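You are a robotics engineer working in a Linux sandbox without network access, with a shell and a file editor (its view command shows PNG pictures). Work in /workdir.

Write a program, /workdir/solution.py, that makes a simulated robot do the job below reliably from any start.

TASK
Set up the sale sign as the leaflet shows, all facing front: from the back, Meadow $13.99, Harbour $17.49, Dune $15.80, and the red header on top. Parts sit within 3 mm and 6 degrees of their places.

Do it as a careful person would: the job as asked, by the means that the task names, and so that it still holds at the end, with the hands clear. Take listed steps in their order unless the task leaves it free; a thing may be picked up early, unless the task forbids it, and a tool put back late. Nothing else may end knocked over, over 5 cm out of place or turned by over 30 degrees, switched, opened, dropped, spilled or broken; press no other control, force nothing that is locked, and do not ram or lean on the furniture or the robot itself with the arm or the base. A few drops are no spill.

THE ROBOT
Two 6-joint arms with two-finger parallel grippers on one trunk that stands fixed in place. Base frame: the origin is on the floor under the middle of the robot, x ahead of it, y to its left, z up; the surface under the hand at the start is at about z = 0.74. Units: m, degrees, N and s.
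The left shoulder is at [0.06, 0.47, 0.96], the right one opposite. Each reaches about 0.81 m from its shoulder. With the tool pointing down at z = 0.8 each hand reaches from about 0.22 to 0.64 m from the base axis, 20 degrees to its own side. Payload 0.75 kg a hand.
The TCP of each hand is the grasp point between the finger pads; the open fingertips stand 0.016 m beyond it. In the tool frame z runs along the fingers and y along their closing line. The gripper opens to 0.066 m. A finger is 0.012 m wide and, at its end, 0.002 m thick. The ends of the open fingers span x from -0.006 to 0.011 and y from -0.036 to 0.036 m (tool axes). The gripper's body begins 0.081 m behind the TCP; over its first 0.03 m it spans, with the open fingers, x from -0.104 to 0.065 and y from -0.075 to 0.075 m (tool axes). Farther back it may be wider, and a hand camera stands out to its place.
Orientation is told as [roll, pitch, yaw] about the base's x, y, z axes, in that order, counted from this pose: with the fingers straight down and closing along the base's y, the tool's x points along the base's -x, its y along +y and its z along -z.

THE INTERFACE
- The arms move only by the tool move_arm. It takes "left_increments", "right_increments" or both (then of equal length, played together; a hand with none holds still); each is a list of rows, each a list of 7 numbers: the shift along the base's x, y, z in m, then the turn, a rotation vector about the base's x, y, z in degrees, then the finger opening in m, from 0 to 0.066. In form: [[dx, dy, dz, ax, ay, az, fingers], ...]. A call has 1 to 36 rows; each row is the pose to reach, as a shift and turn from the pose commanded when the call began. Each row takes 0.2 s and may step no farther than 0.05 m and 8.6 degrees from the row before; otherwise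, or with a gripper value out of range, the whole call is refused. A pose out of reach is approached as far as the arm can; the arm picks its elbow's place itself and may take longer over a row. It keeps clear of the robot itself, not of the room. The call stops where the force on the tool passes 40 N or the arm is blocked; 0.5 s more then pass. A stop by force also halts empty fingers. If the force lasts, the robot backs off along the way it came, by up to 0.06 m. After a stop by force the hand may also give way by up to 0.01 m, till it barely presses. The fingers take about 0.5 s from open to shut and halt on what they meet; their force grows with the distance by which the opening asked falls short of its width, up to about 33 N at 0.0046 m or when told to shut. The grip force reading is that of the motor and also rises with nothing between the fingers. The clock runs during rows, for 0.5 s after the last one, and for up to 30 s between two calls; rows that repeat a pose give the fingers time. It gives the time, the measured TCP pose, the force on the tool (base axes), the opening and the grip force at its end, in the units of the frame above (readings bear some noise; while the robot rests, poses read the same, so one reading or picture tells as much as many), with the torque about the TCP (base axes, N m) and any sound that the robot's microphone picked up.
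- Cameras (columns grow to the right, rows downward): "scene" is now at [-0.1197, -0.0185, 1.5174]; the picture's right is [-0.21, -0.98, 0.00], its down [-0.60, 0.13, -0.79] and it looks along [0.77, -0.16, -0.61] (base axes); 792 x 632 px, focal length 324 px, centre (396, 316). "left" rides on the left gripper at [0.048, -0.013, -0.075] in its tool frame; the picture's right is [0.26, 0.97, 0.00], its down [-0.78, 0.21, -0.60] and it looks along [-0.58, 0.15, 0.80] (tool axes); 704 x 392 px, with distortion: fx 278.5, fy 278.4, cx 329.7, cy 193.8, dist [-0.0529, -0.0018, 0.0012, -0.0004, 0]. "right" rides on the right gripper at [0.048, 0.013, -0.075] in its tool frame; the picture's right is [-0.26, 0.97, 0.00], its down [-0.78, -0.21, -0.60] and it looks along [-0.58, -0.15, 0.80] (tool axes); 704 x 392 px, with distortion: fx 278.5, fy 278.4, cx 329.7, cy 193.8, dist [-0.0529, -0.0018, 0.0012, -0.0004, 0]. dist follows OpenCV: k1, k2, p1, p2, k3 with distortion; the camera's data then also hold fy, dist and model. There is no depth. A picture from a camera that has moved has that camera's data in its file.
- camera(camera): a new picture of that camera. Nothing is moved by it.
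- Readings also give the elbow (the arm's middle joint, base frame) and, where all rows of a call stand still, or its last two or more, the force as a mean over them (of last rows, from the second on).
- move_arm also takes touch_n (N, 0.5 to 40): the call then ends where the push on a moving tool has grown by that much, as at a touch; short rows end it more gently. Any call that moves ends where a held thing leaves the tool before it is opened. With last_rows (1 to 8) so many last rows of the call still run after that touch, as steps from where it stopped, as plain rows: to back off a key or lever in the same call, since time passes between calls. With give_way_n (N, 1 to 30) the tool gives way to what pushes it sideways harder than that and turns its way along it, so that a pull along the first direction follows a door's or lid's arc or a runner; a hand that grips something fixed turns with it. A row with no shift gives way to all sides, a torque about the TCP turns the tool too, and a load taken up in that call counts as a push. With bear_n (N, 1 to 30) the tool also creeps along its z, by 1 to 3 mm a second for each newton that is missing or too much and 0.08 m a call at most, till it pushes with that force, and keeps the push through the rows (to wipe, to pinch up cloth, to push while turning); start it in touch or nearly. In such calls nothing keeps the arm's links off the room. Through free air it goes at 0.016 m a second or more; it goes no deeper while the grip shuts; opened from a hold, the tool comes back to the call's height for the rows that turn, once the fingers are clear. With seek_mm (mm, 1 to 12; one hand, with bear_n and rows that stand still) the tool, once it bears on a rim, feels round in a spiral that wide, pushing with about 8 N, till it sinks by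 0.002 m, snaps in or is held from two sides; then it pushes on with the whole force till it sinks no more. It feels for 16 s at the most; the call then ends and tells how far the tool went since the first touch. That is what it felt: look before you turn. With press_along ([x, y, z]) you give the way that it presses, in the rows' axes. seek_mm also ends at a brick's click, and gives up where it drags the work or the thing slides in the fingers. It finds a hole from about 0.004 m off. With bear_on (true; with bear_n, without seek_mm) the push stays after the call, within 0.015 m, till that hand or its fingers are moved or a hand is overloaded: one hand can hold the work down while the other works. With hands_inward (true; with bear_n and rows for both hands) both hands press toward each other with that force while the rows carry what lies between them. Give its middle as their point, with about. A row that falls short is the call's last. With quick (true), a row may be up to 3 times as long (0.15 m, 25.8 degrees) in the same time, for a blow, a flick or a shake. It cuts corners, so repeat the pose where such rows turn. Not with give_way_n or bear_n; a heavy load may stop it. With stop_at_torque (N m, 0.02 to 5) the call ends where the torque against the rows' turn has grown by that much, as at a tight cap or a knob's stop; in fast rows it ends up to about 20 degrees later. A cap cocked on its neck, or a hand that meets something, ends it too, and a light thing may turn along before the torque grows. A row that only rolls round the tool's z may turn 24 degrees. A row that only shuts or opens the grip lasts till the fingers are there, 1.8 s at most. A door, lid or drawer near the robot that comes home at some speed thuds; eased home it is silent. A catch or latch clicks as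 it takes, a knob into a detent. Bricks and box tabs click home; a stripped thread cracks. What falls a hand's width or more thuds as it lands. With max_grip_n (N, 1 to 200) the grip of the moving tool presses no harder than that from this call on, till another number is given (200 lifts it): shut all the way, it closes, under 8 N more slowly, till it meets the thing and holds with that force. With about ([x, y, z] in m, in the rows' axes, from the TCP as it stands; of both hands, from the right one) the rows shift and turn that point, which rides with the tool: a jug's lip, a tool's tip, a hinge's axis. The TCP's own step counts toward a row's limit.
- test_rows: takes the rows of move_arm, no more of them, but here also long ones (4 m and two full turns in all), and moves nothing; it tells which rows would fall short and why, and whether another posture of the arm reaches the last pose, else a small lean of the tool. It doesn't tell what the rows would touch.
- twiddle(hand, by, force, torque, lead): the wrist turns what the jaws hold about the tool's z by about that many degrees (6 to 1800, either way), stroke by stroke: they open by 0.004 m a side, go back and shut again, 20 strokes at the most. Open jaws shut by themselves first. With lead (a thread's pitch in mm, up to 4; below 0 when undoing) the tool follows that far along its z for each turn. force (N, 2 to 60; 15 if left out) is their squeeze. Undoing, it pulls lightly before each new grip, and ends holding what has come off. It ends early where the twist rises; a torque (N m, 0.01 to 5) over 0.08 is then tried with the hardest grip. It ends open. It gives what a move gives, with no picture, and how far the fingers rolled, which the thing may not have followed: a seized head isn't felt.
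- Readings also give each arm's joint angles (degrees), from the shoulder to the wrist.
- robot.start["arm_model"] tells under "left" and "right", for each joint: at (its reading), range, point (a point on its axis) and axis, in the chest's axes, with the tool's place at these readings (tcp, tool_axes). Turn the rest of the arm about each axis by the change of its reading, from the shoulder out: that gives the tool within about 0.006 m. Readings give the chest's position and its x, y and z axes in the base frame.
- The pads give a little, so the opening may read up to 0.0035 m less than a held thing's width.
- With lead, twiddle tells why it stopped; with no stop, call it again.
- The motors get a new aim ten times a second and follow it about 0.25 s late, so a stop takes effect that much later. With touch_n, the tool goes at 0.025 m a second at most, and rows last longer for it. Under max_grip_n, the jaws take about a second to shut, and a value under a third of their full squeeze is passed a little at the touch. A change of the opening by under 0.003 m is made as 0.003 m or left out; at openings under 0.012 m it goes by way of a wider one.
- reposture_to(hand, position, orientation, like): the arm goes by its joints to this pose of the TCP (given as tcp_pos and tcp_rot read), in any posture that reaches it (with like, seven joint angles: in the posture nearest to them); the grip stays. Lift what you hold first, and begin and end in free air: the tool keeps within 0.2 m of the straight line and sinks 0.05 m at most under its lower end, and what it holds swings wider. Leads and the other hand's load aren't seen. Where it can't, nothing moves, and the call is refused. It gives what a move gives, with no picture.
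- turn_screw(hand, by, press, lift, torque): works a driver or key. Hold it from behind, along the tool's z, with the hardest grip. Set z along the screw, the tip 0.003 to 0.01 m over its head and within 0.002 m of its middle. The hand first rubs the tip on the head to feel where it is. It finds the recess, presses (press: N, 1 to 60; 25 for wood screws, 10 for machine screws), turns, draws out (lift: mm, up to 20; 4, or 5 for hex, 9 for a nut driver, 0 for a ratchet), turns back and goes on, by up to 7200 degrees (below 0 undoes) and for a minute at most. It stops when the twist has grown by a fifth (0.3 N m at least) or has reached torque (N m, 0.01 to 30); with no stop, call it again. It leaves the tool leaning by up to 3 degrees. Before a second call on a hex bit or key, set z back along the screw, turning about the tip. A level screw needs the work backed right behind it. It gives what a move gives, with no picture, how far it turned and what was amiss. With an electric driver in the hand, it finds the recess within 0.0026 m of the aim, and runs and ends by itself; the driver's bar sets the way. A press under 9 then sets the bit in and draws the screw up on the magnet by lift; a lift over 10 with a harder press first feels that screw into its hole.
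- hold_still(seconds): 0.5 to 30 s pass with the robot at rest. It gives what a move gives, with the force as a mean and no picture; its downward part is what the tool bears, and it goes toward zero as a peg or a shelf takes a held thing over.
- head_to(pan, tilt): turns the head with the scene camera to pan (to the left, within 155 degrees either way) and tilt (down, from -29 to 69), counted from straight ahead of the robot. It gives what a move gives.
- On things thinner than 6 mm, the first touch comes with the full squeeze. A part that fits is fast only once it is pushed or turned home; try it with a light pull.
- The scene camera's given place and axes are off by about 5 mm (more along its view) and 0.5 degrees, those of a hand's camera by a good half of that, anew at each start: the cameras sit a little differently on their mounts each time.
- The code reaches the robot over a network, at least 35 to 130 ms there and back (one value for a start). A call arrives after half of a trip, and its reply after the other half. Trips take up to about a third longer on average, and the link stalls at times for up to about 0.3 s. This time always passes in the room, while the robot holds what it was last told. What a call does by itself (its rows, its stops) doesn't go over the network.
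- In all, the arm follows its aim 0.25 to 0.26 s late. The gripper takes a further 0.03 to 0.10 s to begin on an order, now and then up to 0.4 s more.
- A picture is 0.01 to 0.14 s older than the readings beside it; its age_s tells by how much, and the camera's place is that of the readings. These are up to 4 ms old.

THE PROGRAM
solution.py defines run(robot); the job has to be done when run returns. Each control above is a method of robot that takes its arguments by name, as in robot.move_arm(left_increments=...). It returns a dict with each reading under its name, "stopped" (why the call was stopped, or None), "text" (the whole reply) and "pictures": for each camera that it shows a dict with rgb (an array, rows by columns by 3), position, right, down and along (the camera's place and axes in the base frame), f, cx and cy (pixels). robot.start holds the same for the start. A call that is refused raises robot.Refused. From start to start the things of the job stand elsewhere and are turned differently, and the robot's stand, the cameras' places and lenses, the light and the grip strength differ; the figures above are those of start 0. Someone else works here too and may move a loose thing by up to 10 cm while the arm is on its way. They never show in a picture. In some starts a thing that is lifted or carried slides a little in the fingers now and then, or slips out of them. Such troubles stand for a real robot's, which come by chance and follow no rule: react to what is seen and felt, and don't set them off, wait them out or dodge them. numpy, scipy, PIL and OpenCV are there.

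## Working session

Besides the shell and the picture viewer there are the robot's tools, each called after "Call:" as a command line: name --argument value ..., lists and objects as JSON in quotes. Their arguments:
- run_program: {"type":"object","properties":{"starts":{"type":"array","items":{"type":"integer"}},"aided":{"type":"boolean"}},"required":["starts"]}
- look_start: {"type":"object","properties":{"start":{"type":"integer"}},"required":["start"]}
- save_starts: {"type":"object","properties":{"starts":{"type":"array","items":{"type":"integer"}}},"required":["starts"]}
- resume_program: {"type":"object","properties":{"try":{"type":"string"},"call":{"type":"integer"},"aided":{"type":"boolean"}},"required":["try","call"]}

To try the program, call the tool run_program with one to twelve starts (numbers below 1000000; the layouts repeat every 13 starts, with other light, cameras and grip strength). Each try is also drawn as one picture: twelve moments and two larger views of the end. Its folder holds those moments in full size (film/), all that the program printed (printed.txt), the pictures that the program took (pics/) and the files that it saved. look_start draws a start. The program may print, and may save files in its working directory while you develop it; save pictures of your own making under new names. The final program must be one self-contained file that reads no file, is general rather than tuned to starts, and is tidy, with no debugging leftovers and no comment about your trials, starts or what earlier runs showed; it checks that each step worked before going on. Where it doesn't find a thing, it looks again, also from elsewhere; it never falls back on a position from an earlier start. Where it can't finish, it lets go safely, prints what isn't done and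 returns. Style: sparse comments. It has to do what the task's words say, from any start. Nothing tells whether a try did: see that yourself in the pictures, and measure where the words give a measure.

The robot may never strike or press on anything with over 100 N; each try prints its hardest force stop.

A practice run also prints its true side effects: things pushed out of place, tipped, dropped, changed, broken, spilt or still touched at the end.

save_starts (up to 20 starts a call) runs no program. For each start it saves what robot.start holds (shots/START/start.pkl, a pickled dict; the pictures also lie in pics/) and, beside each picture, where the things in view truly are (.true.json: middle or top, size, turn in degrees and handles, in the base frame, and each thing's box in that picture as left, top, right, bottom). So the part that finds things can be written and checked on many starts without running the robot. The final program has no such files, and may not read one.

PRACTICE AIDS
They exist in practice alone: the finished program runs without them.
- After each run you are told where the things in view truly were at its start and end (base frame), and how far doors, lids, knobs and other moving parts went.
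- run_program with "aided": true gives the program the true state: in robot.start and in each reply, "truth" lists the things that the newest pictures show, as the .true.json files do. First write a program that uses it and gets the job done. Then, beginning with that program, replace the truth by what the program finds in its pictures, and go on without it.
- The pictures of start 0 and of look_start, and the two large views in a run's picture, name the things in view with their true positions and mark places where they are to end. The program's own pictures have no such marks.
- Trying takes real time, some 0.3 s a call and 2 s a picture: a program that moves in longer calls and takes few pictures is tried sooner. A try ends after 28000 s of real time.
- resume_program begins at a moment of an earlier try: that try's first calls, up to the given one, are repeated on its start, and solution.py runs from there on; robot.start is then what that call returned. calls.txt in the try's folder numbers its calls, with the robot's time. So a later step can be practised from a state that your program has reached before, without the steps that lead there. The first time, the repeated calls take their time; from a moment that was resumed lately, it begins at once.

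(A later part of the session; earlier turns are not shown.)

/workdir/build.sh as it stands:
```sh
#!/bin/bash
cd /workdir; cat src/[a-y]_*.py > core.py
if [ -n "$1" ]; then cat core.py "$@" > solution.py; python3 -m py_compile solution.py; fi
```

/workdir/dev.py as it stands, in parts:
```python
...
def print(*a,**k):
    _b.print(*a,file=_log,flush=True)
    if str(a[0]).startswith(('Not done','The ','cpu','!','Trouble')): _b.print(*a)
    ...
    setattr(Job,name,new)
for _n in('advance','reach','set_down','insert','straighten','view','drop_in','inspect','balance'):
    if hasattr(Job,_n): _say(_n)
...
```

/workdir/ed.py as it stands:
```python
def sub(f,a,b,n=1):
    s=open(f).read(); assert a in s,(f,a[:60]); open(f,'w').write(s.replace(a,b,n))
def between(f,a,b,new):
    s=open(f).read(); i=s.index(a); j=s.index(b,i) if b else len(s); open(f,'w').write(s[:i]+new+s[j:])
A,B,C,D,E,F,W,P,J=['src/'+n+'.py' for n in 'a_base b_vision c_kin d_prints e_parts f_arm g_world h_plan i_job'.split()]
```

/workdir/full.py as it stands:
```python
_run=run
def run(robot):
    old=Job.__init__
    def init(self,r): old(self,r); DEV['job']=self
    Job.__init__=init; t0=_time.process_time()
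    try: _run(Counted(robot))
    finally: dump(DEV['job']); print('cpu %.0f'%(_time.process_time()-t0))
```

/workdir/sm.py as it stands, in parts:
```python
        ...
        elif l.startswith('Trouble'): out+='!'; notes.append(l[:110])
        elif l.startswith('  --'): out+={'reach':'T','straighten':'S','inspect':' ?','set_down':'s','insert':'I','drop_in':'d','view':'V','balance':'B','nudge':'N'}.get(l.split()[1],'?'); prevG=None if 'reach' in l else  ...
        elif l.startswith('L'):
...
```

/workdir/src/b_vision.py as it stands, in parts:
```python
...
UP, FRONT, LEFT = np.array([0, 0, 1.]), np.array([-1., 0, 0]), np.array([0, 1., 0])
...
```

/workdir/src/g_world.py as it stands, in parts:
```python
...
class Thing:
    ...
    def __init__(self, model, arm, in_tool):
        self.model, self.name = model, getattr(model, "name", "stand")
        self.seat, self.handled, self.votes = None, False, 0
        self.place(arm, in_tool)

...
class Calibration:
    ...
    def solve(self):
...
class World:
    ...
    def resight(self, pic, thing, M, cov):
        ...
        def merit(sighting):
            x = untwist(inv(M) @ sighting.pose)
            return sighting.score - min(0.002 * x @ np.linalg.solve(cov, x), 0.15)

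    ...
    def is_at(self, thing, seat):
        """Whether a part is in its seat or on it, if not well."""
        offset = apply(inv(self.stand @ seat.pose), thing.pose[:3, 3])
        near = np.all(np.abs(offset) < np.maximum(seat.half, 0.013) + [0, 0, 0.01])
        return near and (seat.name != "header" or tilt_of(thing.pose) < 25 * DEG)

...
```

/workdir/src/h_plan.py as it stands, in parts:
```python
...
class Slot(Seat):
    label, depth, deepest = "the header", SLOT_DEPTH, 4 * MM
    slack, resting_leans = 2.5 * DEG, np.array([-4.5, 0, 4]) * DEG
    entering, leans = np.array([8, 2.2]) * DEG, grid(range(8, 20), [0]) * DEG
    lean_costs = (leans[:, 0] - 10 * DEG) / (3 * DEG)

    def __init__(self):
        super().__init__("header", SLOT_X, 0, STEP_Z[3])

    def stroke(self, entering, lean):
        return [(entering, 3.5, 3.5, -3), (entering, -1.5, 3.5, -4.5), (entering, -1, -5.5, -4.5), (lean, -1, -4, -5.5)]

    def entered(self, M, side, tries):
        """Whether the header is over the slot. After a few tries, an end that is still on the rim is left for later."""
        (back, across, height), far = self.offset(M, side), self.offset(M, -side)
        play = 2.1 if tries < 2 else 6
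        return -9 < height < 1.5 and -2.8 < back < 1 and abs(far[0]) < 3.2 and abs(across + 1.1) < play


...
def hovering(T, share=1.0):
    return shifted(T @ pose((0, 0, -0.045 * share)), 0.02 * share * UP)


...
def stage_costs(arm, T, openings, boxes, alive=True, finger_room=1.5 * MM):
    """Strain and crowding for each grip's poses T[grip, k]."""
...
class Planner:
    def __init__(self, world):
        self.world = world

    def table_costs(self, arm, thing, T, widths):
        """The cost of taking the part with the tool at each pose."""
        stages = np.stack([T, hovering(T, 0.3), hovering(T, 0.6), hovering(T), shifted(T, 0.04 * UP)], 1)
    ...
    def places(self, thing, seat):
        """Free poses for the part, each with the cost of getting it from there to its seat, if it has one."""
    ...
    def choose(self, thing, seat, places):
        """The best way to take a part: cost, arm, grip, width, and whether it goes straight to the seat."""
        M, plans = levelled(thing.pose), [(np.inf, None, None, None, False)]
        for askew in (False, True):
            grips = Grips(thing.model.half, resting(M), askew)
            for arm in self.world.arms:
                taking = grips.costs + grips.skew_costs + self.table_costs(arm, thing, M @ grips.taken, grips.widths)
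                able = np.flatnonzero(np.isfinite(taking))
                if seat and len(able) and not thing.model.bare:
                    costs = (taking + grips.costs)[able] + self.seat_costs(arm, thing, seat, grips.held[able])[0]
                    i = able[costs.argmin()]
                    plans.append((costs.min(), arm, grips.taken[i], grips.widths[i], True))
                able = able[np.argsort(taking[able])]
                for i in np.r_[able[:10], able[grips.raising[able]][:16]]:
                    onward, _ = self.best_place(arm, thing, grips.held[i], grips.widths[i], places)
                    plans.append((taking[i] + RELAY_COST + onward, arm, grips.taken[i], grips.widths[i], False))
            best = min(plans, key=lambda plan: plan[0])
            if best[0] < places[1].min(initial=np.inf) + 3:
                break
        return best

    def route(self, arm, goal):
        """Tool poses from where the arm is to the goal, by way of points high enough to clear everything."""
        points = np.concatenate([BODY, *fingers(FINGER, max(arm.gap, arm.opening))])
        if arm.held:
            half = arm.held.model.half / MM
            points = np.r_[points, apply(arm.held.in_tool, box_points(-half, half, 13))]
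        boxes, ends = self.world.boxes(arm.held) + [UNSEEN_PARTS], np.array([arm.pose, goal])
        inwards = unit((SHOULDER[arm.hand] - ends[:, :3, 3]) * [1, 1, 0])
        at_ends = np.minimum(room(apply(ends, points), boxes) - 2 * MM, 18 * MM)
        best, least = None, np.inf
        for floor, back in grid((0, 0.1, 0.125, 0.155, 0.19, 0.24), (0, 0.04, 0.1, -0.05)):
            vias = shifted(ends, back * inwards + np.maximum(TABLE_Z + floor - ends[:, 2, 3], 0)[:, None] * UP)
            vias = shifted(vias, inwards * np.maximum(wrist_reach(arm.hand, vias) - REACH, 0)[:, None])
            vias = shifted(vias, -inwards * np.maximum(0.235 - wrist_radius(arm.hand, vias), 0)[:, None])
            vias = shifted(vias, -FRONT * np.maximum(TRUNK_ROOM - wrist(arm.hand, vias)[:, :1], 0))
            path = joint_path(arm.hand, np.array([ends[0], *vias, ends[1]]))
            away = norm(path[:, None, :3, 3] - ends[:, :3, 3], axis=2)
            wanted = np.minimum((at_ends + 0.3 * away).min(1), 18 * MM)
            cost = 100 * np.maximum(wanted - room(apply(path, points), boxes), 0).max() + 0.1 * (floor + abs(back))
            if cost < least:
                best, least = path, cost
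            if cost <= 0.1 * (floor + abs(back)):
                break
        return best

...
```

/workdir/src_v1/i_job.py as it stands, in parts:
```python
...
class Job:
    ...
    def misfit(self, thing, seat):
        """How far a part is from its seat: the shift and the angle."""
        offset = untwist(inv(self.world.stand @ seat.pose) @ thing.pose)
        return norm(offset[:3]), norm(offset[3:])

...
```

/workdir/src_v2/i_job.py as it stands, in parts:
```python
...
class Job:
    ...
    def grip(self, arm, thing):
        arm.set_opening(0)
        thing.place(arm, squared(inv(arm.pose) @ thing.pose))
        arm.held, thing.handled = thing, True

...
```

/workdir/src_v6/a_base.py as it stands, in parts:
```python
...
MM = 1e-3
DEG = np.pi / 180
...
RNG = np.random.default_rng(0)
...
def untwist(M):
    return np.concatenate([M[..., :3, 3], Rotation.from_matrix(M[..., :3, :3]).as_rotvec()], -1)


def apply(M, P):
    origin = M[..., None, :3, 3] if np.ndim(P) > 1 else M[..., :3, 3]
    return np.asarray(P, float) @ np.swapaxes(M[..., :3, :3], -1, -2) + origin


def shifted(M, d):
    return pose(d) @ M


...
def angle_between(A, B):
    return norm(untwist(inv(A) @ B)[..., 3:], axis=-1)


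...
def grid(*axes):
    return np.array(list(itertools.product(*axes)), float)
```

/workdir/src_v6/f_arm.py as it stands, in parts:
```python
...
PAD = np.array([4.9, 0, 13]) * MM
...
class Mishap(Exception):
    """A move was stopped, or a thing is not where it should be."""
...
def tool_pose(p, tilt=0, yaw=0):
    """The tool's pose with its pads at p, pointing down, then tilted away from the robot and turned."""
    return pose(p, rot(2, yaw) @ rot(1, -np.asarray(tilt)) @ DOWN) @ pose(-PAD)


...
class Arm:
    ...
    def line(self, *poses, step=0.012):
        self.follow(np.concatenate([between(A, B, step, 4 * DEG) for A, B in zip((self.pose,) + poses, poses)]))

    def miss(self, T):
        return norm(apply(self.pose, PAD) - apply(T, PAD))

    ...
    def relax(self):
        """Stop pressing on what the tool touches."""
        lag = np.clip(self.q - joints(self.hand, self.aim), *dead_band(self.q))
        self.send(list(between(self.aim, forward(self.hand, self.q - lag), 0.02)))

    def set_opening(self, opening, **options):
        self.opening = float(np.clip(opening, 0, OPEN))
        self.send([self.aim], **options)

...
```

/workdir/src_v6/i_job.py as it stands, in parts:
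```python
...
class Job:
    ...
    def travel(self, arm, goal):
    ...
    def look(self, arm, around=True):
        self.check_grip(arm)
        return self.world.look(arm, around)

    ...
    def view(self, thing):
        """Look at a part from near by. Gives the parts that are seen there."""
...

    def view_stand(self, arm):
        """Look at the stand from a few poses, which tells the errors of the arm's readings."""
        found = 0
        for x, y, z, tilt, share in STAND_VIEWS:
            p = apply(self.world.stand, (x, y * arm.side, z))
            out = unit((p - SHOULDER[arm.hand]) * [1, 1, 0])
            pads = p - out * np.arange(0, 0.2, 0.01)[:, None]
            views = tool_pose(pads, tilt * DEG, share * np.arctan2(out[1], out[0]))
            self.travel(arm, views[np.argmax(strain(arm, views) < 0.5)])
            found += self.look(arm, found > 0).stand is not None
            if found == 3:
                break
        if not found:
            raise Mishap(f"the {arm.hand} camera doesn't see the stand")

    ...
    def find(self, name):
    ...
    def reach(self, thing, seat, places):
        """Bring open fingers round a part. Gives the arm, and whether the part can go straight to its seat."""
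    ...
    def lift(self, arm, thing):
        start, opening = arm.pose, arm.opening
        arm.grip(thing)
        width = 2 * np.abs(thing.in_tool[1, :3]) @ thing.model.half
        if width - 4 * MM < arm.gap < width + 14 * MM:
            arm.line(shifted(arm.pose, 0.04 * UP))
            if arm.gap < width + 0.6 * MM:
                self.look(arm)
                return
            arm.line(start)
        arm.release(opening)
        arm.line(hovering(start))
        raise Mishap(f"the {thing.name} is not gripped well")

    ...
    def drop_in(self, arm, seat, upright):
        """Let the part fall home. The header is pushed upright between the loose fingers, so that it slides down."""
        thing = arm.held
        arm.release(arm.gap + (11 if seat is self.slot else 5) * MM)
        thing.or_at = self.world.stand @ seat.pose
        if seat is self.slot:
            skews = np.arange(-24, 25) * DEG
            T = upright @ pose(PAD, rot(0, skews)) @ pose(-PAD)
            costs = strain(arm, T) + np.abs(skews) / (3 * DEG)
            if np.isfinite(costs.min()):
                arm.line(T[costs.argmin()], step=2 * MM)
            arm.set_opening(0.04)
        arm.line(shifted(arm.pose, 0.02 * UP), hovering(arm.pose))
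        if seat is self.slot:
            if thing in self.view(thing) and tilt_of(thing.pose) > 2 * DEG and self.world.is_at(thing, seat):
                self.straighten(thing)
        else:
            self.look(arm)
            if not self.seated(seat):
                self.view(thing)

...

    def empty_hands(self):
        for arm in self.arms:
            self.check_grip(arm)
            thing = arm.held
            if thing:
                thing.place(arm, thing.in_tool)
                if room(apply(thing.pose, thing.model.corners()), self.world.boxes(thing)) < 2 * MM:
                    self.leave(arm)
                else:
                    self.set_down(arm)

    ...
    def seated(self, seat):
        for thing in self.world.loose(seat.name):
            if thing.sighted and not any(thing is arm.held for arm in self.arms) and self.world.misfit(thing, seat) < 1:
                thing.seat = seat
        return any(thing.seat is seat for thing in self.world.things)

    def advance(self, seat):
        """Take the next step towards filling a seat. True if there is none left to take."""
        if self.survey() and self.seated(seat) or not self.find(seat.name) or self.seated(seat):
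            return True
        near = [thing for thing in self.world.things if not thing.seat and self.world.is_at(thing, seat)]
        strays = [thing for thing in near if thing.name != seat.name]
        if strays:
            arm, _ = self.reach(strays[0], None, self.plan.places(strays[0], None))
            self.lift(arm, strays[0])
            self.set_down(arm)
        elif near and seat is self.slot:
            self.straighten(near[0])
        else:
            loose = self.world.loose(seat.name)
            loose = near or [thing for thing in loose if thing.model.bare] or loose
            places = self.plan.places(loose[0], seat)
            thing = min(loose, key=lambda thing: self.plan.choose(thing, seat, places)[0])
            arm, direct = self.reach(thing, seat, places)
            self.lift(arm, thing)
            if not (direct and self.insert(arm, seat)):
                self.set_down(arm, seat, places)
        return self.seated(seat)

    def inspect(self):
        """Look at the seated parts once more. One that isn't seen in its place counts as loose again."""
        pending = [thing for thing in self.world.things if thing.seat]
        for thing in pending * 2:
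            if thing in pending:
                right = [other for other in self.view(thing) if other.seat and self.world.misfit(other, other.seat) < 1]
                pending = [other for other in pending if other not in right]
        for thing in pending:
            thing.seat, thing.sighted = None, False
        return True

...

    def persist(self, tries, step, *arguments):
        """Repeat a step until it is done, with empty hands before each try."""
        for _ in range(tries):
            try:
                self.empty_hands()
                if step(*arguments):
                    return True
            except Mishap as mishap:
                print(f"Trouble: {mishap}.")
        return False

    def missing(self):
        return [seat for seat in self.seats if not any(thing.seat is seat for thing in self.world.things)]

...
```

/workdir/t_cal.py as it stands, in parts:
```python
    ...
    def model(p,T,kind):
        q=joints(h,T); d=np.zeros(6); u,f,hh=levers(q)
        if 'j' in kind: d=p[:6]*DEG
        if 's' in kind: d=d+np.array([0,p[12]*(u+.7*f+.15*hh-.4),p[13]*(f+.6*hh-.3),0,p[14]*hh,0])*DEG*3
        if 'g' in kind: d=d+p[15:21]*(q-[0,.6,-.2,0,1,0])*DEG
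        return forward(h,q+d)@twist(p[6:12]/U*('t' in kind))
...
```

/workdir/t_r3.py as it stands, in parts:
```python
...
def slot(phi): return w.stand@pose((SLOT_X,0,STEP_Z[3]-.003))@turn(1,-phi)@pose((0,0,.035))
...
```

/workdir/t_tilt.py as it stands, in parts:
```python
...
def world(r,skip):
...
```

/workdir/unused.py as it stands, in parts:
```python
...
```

```bash
cd /workdir; python3 - <<'E'
from ed import *
sub(W,'min(0.002 * x @ np.linalg.solve(cov, x), 0.15)','0.002 * x @ np.linalg.solve(cov, x)')
sub(W,'self.seat, self.handled, self.votes = None, False, 0','self.seat, self.handled, self.pressed, self.votes = None, False, False, 0')
sub(P,'np.array([-4.5, 0, 4])','np.array([-4.8, 0, 3.3])')
sub(P,'''        self.world = world

    def table_costs''','''        self.world = world
        self.bias = np.zeros(3)

    def table_costs''')
sub(P,'''                taking = grips.costs + grips.skew_costs + self.table_costs(arm, thing, M @ grips.taken, grips.widths)
''','''                T = M @ grips.taken
                taking = (grips.costs + grips.skew_costs + T[:, :3, 0] @ self.bias
                          + self.table_costs(arm, thing, T, grips.widths))
''')
sub(P,'''    def route(self''','''    def touch(self, thing, p):
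        """The arm and the tool pose with which shut fingers best come down on a point of a part."""
        tilt, yaw = grid(np.arange(0, 55, 6) * DEG, np.arange(-75, 76, 15) * DEG).T
        T = tool_pose(p, tilt, yaw)
        stages, boxes = np.stack([T, shifted(T, 0.035 * UP)], 1), self.world.boxes(thing)
        costs = np.array([stage_costs(arm, stages, np.zeros(len(T)), boxes) + tilt ** 2 for arm in self.world.arms])
        if not np.isfinite(costs.min()):
            raise Mishap(f"the {thing.name} can't be reached")
        return self.world.arms[costs.min(1).argmin()], T[costs.min(0).argmin()]

    def route(self''')
sub(J,'''        start, opening = arm.pose, arm.opening
        arm.grip(thing)
''','''        start, opening, thing.pressed = arm.pose, arm.opening, False
        arm.grip(thing)
''')
sub(J,'''            arm.line(shifted(arm.pose, 0.04 * UP))
            if arm.gap < width + 0.6 * MM:
                self.look(arm)
                return
            arm.line(start)
''','''            above = shifted(arm.pose, 0.04 * UP)
            arm.line(above)
            if arm.gap < width + 0.6 * MM and arm.miss(above) < 0.025:
                self.look(arm)
                return
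            arm.relax()
            arm.line(start)
''')
sub(J,'is not gripped well")','is not gripped well, or is stuck")')
sub(J,'''        thing.or_at = self.world.stand @ seat.pose
        if seat is self.slot:
            skews''','''        thing.or_at = self.world.stand @ seat.rests
        if seat is self.slot:
            skews''')
between(J,'''        if seat is self.slot:
            if thing in self.view(thing) and tilt''','    def empty_hands','''        if seat is not self.slot:
            self.look(arm)
        if not self.seated(seat):
            self.view_at(thing, seat)

    def straighten(self, thing):
        """Shift the header to its place in the slot with a light pinch. A hard grip would jam it there."""
        arm, _ = self.reach(thing, self.slot, self.plan.places(thing, self.slot))
        place = self.world.stand @ self.slot.pose
        back, foot = -apply(inv(place) @ arm.pose, PAD)[0], apply(inv(place) @ thing.pose, -thing.model.half * UP)
        along = -foot[1] - 2.5 * MM * np.sign(foot[1]) if foot[2] > 3 * MM - thing.model.half[2] else 0
        goal = shifted(arm.pose, place[:3, :3] @ [back, along, 0])
        arm.set_opening(0, max_grip_n=4)
        arm.line(goal, step=2 * MM)
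        arm.set_opening(0.04)
        arm.line(shifted(arm.pose, 0.02 * UP), hovering(arm.pose))
        self.view_at(thing, self.slot)

    def press(self, thing, seat):
        """Push down a part that is wedged in its pocket. A grip would jam it there."""
        thing.pressed, top = True, seat.half * UP
        p = (apply(self.world.stand @ seat.pose, top) + apply(thing.pose, top)) / 2
        arm, T = self.plan.touch(thing, p)
        T = inv(self.world.stand) @ T
        arm.opening = 0
        self.travel(arm, shifted(self.world.stand @ T, 0.035 * UP))
        self.look(arm, False)
        arm.line(*shifted(self.world.stand @ T, np.array([[12], [-5]]) * MM * UP), step=3 * MM)
        arm.line(shifted(arm.pose, 0.035 * UP))
        self.view_at(thing, seat)

''')
sub(J,'''    def view_stand(self''','''    def view_at(self, thing, seat):
        thing.or_at = self.world.stand @ seat.rests
        return self.view(thing)

    def view_stand(self''')
sub(J,'''            self.straighten(near[0])
''','''            self.straighten(near[0])
        elif near and not near[0].pressed and angle_between(near[0].pose, self.world.stand) < 35 * DEG:
            self.press(near[0], seat)
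''')
sub(J,'''                right = [other for other in self.view(thing) if other.seat and self.world.misfit(other, other.seat) < 1]
                pending = [other for other in pending if other not in right]
''','''                seen = [other for other in self.view_at(thing, thing.seat) if other is thing or other.name != "header"]
                pending = [other for other in pending if other not in seen or self.world.misfit(other, other.seat) > 1]
''')
between(J,'    def persist(','    def missing','''    def persist(self, tries, step, *arguments):
        """Repeat a step until it is done, with empty hands before each try, and other grips if it keeps failing."""
        for count in range(tries):
            self.plan.bias = RNG.normal(0, 0.4 * max(count - 2, 0), 3)
            try:
                self.empty_hands()
                if step(*arguments):
                    return True
            except Mishap as mishap:
                print(f"Trouble: {mishap}.")
        return False

''')
E
sed -i "s/'drop_in','inspect','balance')/'drop_in','inspect','balance','press')/" dev.py; sed -i "s/'nudge':'N'/'press':'P'/" sm.py
./build.sh dev.py full.py; awk 'length>120' src/*.py; python3 unused.py; sed -n '/def drop_in/,/def straighten/p' src/i_job.py; grep -n "def shifted" -A6 src/a_base.py; sed -n '103,108p' runs/027_start54/calls.txt; cat st_head.py | head -30
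```

```text
def run
arg hidden eye
arg entered tries
set()
2121 [73, 0, 0, 0]
    def drop_in(self, arm, seat, upright):
        """Let the part fall home. The header is pushed upright between the loose fingers, so that it slides down."""
        thing = arm.held
        arm.release(arm.gap + (11 if seat is self.slot else 5) * MM)
        thing.or_at = self.world.stand @ seat.rests
        if seat is self.slot:
            skews = np.arange(-24, 25) * DEG
            T = upright @ pose(PAD, rot(0, skews)) @ pose(-PAD)
            costs = strain(arm, T) + np.abs(skews) / (3 * DEG)
            if np.isfinite(costs.min()):
                arm.line(T[costs.argmin()], step=2 * MM)
            arm.set_opening(0.04)
        arm.line(shifted(arm.pose, 0.02 * UP), hovering(arm.pose))
        if seat is not self.slot:
            self.look(arm)
        if not self.seated(seat):
            self.view_at(thing, seat)

    def straighten(self, thing):
52:def shifted(M, d):
53-    return pose(d) @ M
54-
55-
56-def yaw_of(M):
57-    return np.arctan2(M[1, 0] - M[0, 1], M[0, 0] + M[1, 1])
58-
103 184.4 s camera
104 187.6 s move_arm
105 187.7 s camera
106 191.9 s move_arm
107 192.0 s camera
108 196.1 s move_arm
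_rel=Arm.release
def _release(self,opening):
    th=self.held; _rel(self,opening)
    if opening==0.008:
        DEV['k']=k=DEV.get('k',0)+1; d=[0,0,5,-5,0,7,-7,4,-4][k%9]
        print('   push',d); 
        if d:
            T=self.pose; self.line(shifted(T,th.pose[:3,0]*d*MM),step=2*MM)
Arm.release=_release
def _work(self):
    self.persist(3,self.survey); seat=self.slot; DEV['seat']=seat
    for s in self.pockets: self.seated(s)
    def relay():
        self.find('header'); thing=self.world.loose('header')[0]
        places=self.plan.places(thing,seat)
        keep=RNG.random(len(places[0]))<.15; places=places[0][keep],places[1][keep]
        arm,direct=self.reach(thing,seat,self.plan.places(thing,seat)); self.lift(arm,thing); self.set_down(arm,seat,places); return True
    for i in range(8):
        if not self.persist(2,relay): break
    self.persist(5,self.advance,seat)
Job.work=_work
```

```bash
cd /workdir; python3 - <<'E'
from ed import *
between(J,'    def persist(','    def missing','''    def persist(self, tries, step, *arguments):
        """Repeat a step until it is done, with empty hands before each try, and other grips if it keeps failing."""
        mishaps = 0
        for _ in range(tries):
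            self.plan.bias = RNG.normal(0, 0.5 * max(mishaps - 1, 0), 3)
            try:
                self.empty_hands()
                if step(*arguments):
                    return True
            except Mishap as mishap:
                print(f"Trouble: {mishap}.")
                mishaps += 1
        return False

''')
E
cat > st_one.py <<'E'
def _work(self):
    self.persist(3,self.survey); seat=self.pockets[4]; DEV['seat']=seat
    for s in self.pockets: self.seated(s)
    print([(t.name,(untwist(inv(self.world.stand@seat.pose)@t.pose)*U)) for t in self.world.things if self.world.is_at(t,seat)])
    self.persist(4,self.advance,seat)
Job.work=_work
E
./build.sh dev.py full.py st_one.py
```

```text
(no output)
```

Call:
resume_program --try "027_start54" --call 105

```text
start 54: the program ran to its end; ended at 446 s after 129 calls; force stops 0; side effects: none; picture: runs/028_start54/film.png
truly, at the start (base frame, m): dune style block middle [0.377, -0.024, 0.754], turned -65.0 degrees; harbour style block middle [0.579, -0.249, 0.754], turned -81.0 degrees; meadow style block middle [0.594, -0.107, 0.754], turned -79.0 degrees; number one cube middle [0.526, 0.357, 0.754], turned -95.0 degrees; number five cube middle [0.659, 0.404, 0.754], turned -86.0 degrees; number eight cube middle [0.613, 0.266, 0.754], turned -75.0 degrees; number zero cube middle [0.519, -0.117, 0.754], turned -61.0 degrees; number one cube middle [0.379, -0.095, 0.754], turned -115.0 degrees; number seven cube middle [0.547, 0.311, 0.754], turned -102.0 degrees; number four cube middle [0.664, 0.306, 0.754], turned -91.0 degrees; number nine cube middle [0.452, 0.256, 0.754], turned -74.0 degrees; number one cube middle [0.559, 0.517, 0.754], turned -100.0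 degrees; number three cube middle [0.719, 0.385, 0.754], turned -92.0 degrees; number nine cube middle [0.427, 0.389, 0.754], turned -85.0 degrees; number nine cube middle [0.476, 0.452, 0.754], turned -105.0 degrees; sale header middle [0.667, -0.182, 0.781], turned -97.0 degrees
truly, at the end (base frame, m): dune style block middle [0.377, -0.024, 0.754], turned -65.0 degrees; harbour style block middle [0.579, -0.249, 0.754], turned -81.0 degrees; meadow style block middle [0.636, 0.174, 0.791], turned -90.0 degrees; number one cube middle [0.526, 0.357, 0.754], turned -95.0 degrees; number five cube middle [0.659, 0.404, 0.754], turned -86.0 degrees; number eight cube middle [0.613, 0.266, 0.754], turned -75.0 degrees; number zero cube middle [0.519, -0.117, 0.754], turned -61.0 degrees; number one cube middle [0.379, -0.095, 0.754], turned -115.0 degrees; number seven cube middle [0.547, 0.311, 0.754], turned -102.0 degrees; number four cube middle [0.664, 0.306, 0.754], turned -91.0 degrees; number nine cube middle [0.637, -0.004, 0.791], turned -90.0 degrees; number one cube middle [0.559, 0.517, 0.754], turned -100.0 degrees; number three cube middle [0.719, 0.385, 0.754], turned -92.0 degrees; number nine cube middle [0.427, 0.389, 0.754], turned -85.0 degrees; number nine cube middle [0.476, 0.452, 0.754], turned -105.0 degrees; sale header middle [0.667, -0.182, 0.781], turned -97.0 degrees
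Not done: 1 in the back row, 3 in the back row, 9 in the back row, harbour in the middle row, 1 in the middle row, 7 in the middle row, 4 in the middle row, 9 in the middle row, dune in the front row, 1 in the front row, 5 in the front row, 8 in the front row, 0 in the front row, the header
cpu 27
```

```bash
cd /workdir; tail -22 runs/028_start54/log.txt | cut -c1-170
```

```text
L28 c90 l [4 5 3 1 7 2 1]
L29 c94 r []
L30 c96 r S0.87/326 [hea har] lean0.3 pitch-0.0 z781
L31 c100 l S0.92/1473 []
L32 c102 l S0.91/509 [4 5 3 mea]
L33 c104 l [5 1]
L34 c106 l [9 9 1]
L35 c110 r []
L36 c112 r [dun 1]
L37 c114 r [hea] lean0.2 pitch-0.4 z781
[]
L38 c118 l S0.97/1303 [dun 1 7 9] off[ -2.1   3.8   4.8 -15.1  -1.9  -0.4]
  -- press c118
L39 c120 l S0.95/170 []
  -- view c122
L40 c124 l S0.92/677 [hea mea 9] lean0.0 pitch0.2 z781 off[ 0.3  0.4 -0.2  0.  -1.7 -0.4]
Not done: 1 in the back row, 3 in the back row, 9 in the back row, harbour in the middle row, 1 in the middle row, 7 in the middle row, 4 in the middle row, 9 in the midd
left off [-0.5  0.2 -0.4  2.6  0.2  4. ] gain [0.  0.2 0.3 0.1 0.2 0. ] shift [-0.9  0.7 -0.7]
right off [-0.9  1.  -1.6  3.3 -0.6 -4.5] gain [-0.   0.   0.2  0.1 -0.1  0. ] shift [ 0.8 -0.6 -1.2]
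stand [473.2  94.    0.3]
hea(670,-177,780,-6) 8(613,271,753,14) 4(664,311,754,-1) 5(659,407,753,3) 3(719,390,754,-1) mea(634,178,792,1) dun(379,-19,754,25) 1(381,-90,754,-24) 2(480,345,754,4) 1(5
cpu 27
```

```bash
cd /workdir; cat > st_lean.py <<'E'
def _work(self):
    self.persist(3,self.survey); seat=self.slot; DEV['seat']=seat
    def push(d):
        self.find('header'); thing=self.world.header=[t for t in self.world.things if t.name=='header'][0]
        arm,_=self.reach(thing,seat,self.plan.places(thing,seat)); place=self.world.stand@seat.pose
        back=-apply(inv(place)@arm.pose,PAD)[0]+d*MM; goal=shifted(arm.pose,place[:3,0]*back)
        arm.set_opening(0,max_grip_n=4); arm.line(goal,step=2*MM); arm.set_opening(.04); arm.line(shifted(arm.pose,.02*UP),hovering(arm.pose))
        self.view_at(thing,seat); return True
    for i in range(8):
        self.persist(5,self.advance,seat)
        for t in self.world.things:
            if t.name=='header': t.seat=None
        print('PUSH'); self.persist(2,push,(4,-4.5)[i%2])
    self.persist(5,self.advance,seat)
Job.work=_work
E
./build.sh dev.py full.py st_lean.py; grep -n camera runs/027_start59/calls.txt | sed -n '/^61[0-9]/p'
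```

```text
614:614 1055.4 s camera
616:616 1058.0 s camera
618:618 1062.0 s camera
```

Call:
resume_program --try "027_start59" --call 614

```text
start 59: the program ran to its end; ended at 1490 s after 215 calls; force stops 0; side effects: none; picture: runs/029_start59/film.png
truly, at the start (base frame, m): dune style block middle [0.443, -0.303, 0.754], turned -92.0 degrees; harbour style block middle [0.529, -0.423, 0.754], turned -98.0 degrees; meadow style block middle [0.602, -0.361, 0.754], turned -77.0 degrees; number one cube middle [0.413, 0.063, 0.754], turned -109.0 degrees; number five cube middle [0.674, 0.238, 0.754], turned -51.0 degrees; number eight cube middle [0.67, 0.094, 0.754], turned -76.0 degrees; number zero cube middle [0.536, -0.324, 0.754], turned -105.0 degrees; number one cube middle [0.428, -0.409, 0.754], turned -103.0 degrees; number seven cube middle [0.543, 0.059, 0.754], turned -103.0 degrees; number four cube middle [0.654, 0.172, 0.754], turned -96.0 degrees; number nine cube middle [0.562, 0.145, 0.754], turned -118.0 degrees; number one cube middle [0.565, 0.312, 0.754], turned -80.0 degrees; number three cube middle [0.617, 0.308, 0.754], turned -80.0 degrees; number nine cube middle [0.459, 0.219, 0.754], turned -83.0 degrees; number nine cube middle [0.594, 0.213, 0.754], turned -87.0 degrees; sale header middle [0.701, -0.373, 0.781], turned -84.0 degrees
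truly, at the end (base frame, m): dune style block middle [0.504, -0.027, 0.767], turned -90.0 degrees; harbour style block middle [0.57, -0.026, 0.779], turned -89.0 degrees; meadow style block middle [0.636, -0.026, 0.791], turned -90.0 degrees; number one cube middle [0.57, -0.098, 0.779], turned -89.0 degrees; number five cube middle [0.505, -0.131, 0.767], turned -89.0 degrees; number eight cube middle [0.505, -0.173, 0.767], turned -89.0 degrees; number zero cube middle [0.505, -0.205, 0.767], turned -90.0 degrees; number one cube middle [0.637, -0.097, 0.791], turned -90.0 degrees; number seven cube middle [0.572, -0.13, 0.779], turned -90.0 degrees; number four cube middle [0.572, -0.172, 0.779], turned -90.0 degrees; number nine cube middle [0.571, -0.204, 0.779], turned -90.0 degrees; number one cube middle [0.504, -0.099, 0.767], turned -90.0 degrees; number three cube middle [0.636, -0.13, 0.791], turned -90.0 degrees; number nine cube middle [0.638, -0.171, 0.791], turned -90.0 degrees; number nine cube middle [0.637, -0.204, 0.791], turned -90.0 degrees; sale header middle [0.683, -0.108, 0.819], turned -90.0 degrees
Not done: meadow in the back row, 1 in the back row, 3 in the back row, 9 in the back row, 9 in the back row, harbour in the middle row, 1 in the middle row, 7 in the middle row, 4 in the middle row, 9 in the middle row, dune in the front row, 1 in the front row, 5 in the front row, 8 in the front row, 0 in the front row
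cpu 92
```

```bash
cd /workdir; awk '/the header|PUSH/{f=1} f' runs/029_start59/log.txt | grep -E "PUSH|straighten|lean|Trouble" | sed -E 's/ S[0-9.]+\/[0-9]+//; s/\[[^]]*hea[^]]*\]//' | cut -c1-110 | tail -62
```

```text
PUSH
L11 c48 r  lean0.9 pitch0.1 z820 off[-0.5  0.2  0.2  0.1 -0.8  0.1]
L12 c50 r  lean0.9 pitch-0.2 z821 off[-1.7 -2.7  3.2 -0.1 -1.  -0.5]
L13 c59 r  lean0.6 pitch0.1 z820 off[-1.   0.5  0.1  0.1 -0.6  0. ]
PUSH
L14 c61 r  lean0.6 pitch0.3 z820 off[-0.6  0.7 -0.1  0.2 -0.6  0.3]
L15 c63 r  lean0.8 pitch-0.2 z821 off[-2.2 -2.5  3.3 -0.  -1.  -0.5]
L16 c71 r  lean5.7 pitch0.2 z819 off[-3.5  0.3  0.1  0.2 -5.6  0.1]
L17 c73 r  lean6.2 pitch-0.1 z819 off[-4.   0.6  0.5  0.1 -6.4  0.1]
  -- straighten c73
L18 c75 r  lean6.1 pitch-0.3 z822 off[-4.9 -3.1  3.3 -0.2 -6.1 -0.6]
L19 c83 r  lean0.9 pitch-0.2 z819 off[-2.2 -0.1  0.3 -0.  -0.9  0. ]
PUSH
L20 c85 r  lean1.1 pitch-0.1 z820 off[-1.8 -0.1  0.8 -0.1 -1.  -0.3]
L21 c87 r  lean1.0 pitch-0.1 z822 off[-2.2 -3.   3.3 -0.1 -1.1 -0.5]
L22 c97 r  lean-4.1 pitch0.4 z819 off[ 2.6  0.8 -0.2  0.3  4.2  0.5]
L23 c99 r  lean-4.2 pitch0.5 z819 off[ 3.1  1.2 -0.3  0.4  4.2  0.6]
  -- straighten c99
L24 c101 r  lean-4.2 pitch-0.0 z821 off[ 0.9 -1.9  3.2  0.1  4.1 -0.4]
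L25 c109 r  lean4.8 pitch0.3 z819 off[-2.6  0.5  0.1  0.3 -4.7  0.3]
L26 c111 r  lean4.9 pitch0.2 z820 off[-3.1  0.4  0.5  0.2 -5.   0.1]
  -- straighten c111
L27 c113 r  lean4.8 pitch-0.1 z822 off[-4.2 -2.9  3.1 -0.1 -4.9 -0.5]
L28 c121 r  lean0.0 pitch-0.1 z820 off[-2.1 -0.3  0.9 -0.1  0.  -0.4]
PUSH
L29 c123 r  lean0.4 pitch-0.1 z820 off[-1.8 -0.3  0.8 -0.2 -0.3 -0.5]
L30 c125 r  lean0.8 pitch-0.4 z823 off[-2.3 -4.3  3.7 -0.4 -0.8 -0.6]
L31 c135 r  lean0.6 pitch0.1 z820 off[-1.2  0.1  0.3  0.1 -0.6 -0. ]
PUSH
L32 c137 r  lean0.6 pitch0.3 z819 off[-0.2  0.9 -0.2  0.3 -0.6  0.3]
L33 c139 r  lean1.0 pitch-0.0 z822 off[-1.8 -2.1  3.2  0.  -1.2 -0.4]
L34 c147 r  lean0.6 pitch-0.0 z820 off[-1.7 -0.   0.5 -0.  -0.5 -0.1]
PUSH
L35 c149 r  lean0.5 pitch0.3 z819 off[-0.9  0.4  0.1  0.2 -0.6  0.2]
L36 c151 r  lean0.8 pitch-0.1 z822 off[-2.1 -1.9  2.7  0.  -0.9 -0.4]
L37 c161 r  lean5.3 pitch0.1 z820 off[-4.1 -0.1  0.4 -0.  -5.3 -0.1]
L38 c163 r  lean5.8 pitch0.0 z820 off[-4.3 -0.   0.7  0.  -5.8 -0.1]
  -- straighten c163
L39 c165 r  lean6.2 pitch-0.2 z822 off[-4.7 -2.9  3.2 -0.  -6.2 -0.5]
L40 c173 r  lean0.8 pitch-0.2 z819 off[-1.6  0.   0.  -0.  -0.9  0.1]
PUSH
L41 c175 r  lean0.6 pitch0.4 z819 off[ 0.2  0.9 -0.4  0.3 -0.6  0.4]
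L42 c177 r  lean1.0 pitch-0.1 z822 off[-1.6 -2.4  3.2 -0.  -1.2 -0.5]
L43 c185 r  lean1.0 pitch0.1 z820 off[-1.5  0.1  0.6  0.  -1.  -0.2]
PUSH
L44 c187 r  lean0.8 pitch0.3 z819 off[-0.6  0.7 -0.   0.2 -0.7  0.2]
L45 c189 r  lean0.9 pitch-0.1 z822 off[-2.3 -2.7  3.5  0.  -1.1 -0.5]
L46 c197 r  lean5.6 pitch0.2 z819 off[-3.5  0.2  0.1  0.2 -5.6  0.2]
L47 c199 r  lean6.1 pitch-0.1 z819 off[-4.   0.6  0.5  0.1 -6.3  0.1]
  -- straighten c199
L48 c201 r  lean6.2 pitch-0.0 z822 off[-4.7 -2.7  3.2  0.1 -6.3 -0.5]
L49 c210 r  lean0.7 pitch-0.0 z819 off[-1.4  0.5  0.5  0.1 -0.8  0.2]
```

```bash
cd /workdir; python3 - <<'E'
from ed import *
between(J,'''        arm, _ = self.reach(thing, self.slot, self.plan.places(thing, self.slot))''','''        arm.set_opening(0, max_grip_n=4)''','''        foot = apply(inv(self.world.stand @ self.slot.pose) @ thing.pose, -thing.model.half * UP)
        along = -foot[1] - 2.5 * MM * np.sign(foot[1]) if foot[2] > 3 * MM - thing.model.half[2] else 0
        arm, _ = self.reach(thing, self.slot, self.plan.places(thing, self.slot))
        back = -apply(inv(self.world.stand @ self.slot.pose) @ arm.pose, PAD)[0]
        goal = shifted(arm.pose, self.world.stand[:3, :3] @ [back, along, 0])
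''')
E
./build.sh dev.py full.py; awk 'length>120' src/*.py; rm -rf src_v7; cp -r src src_v7; cp core.py core_030.py
```

```text
(no output)
```

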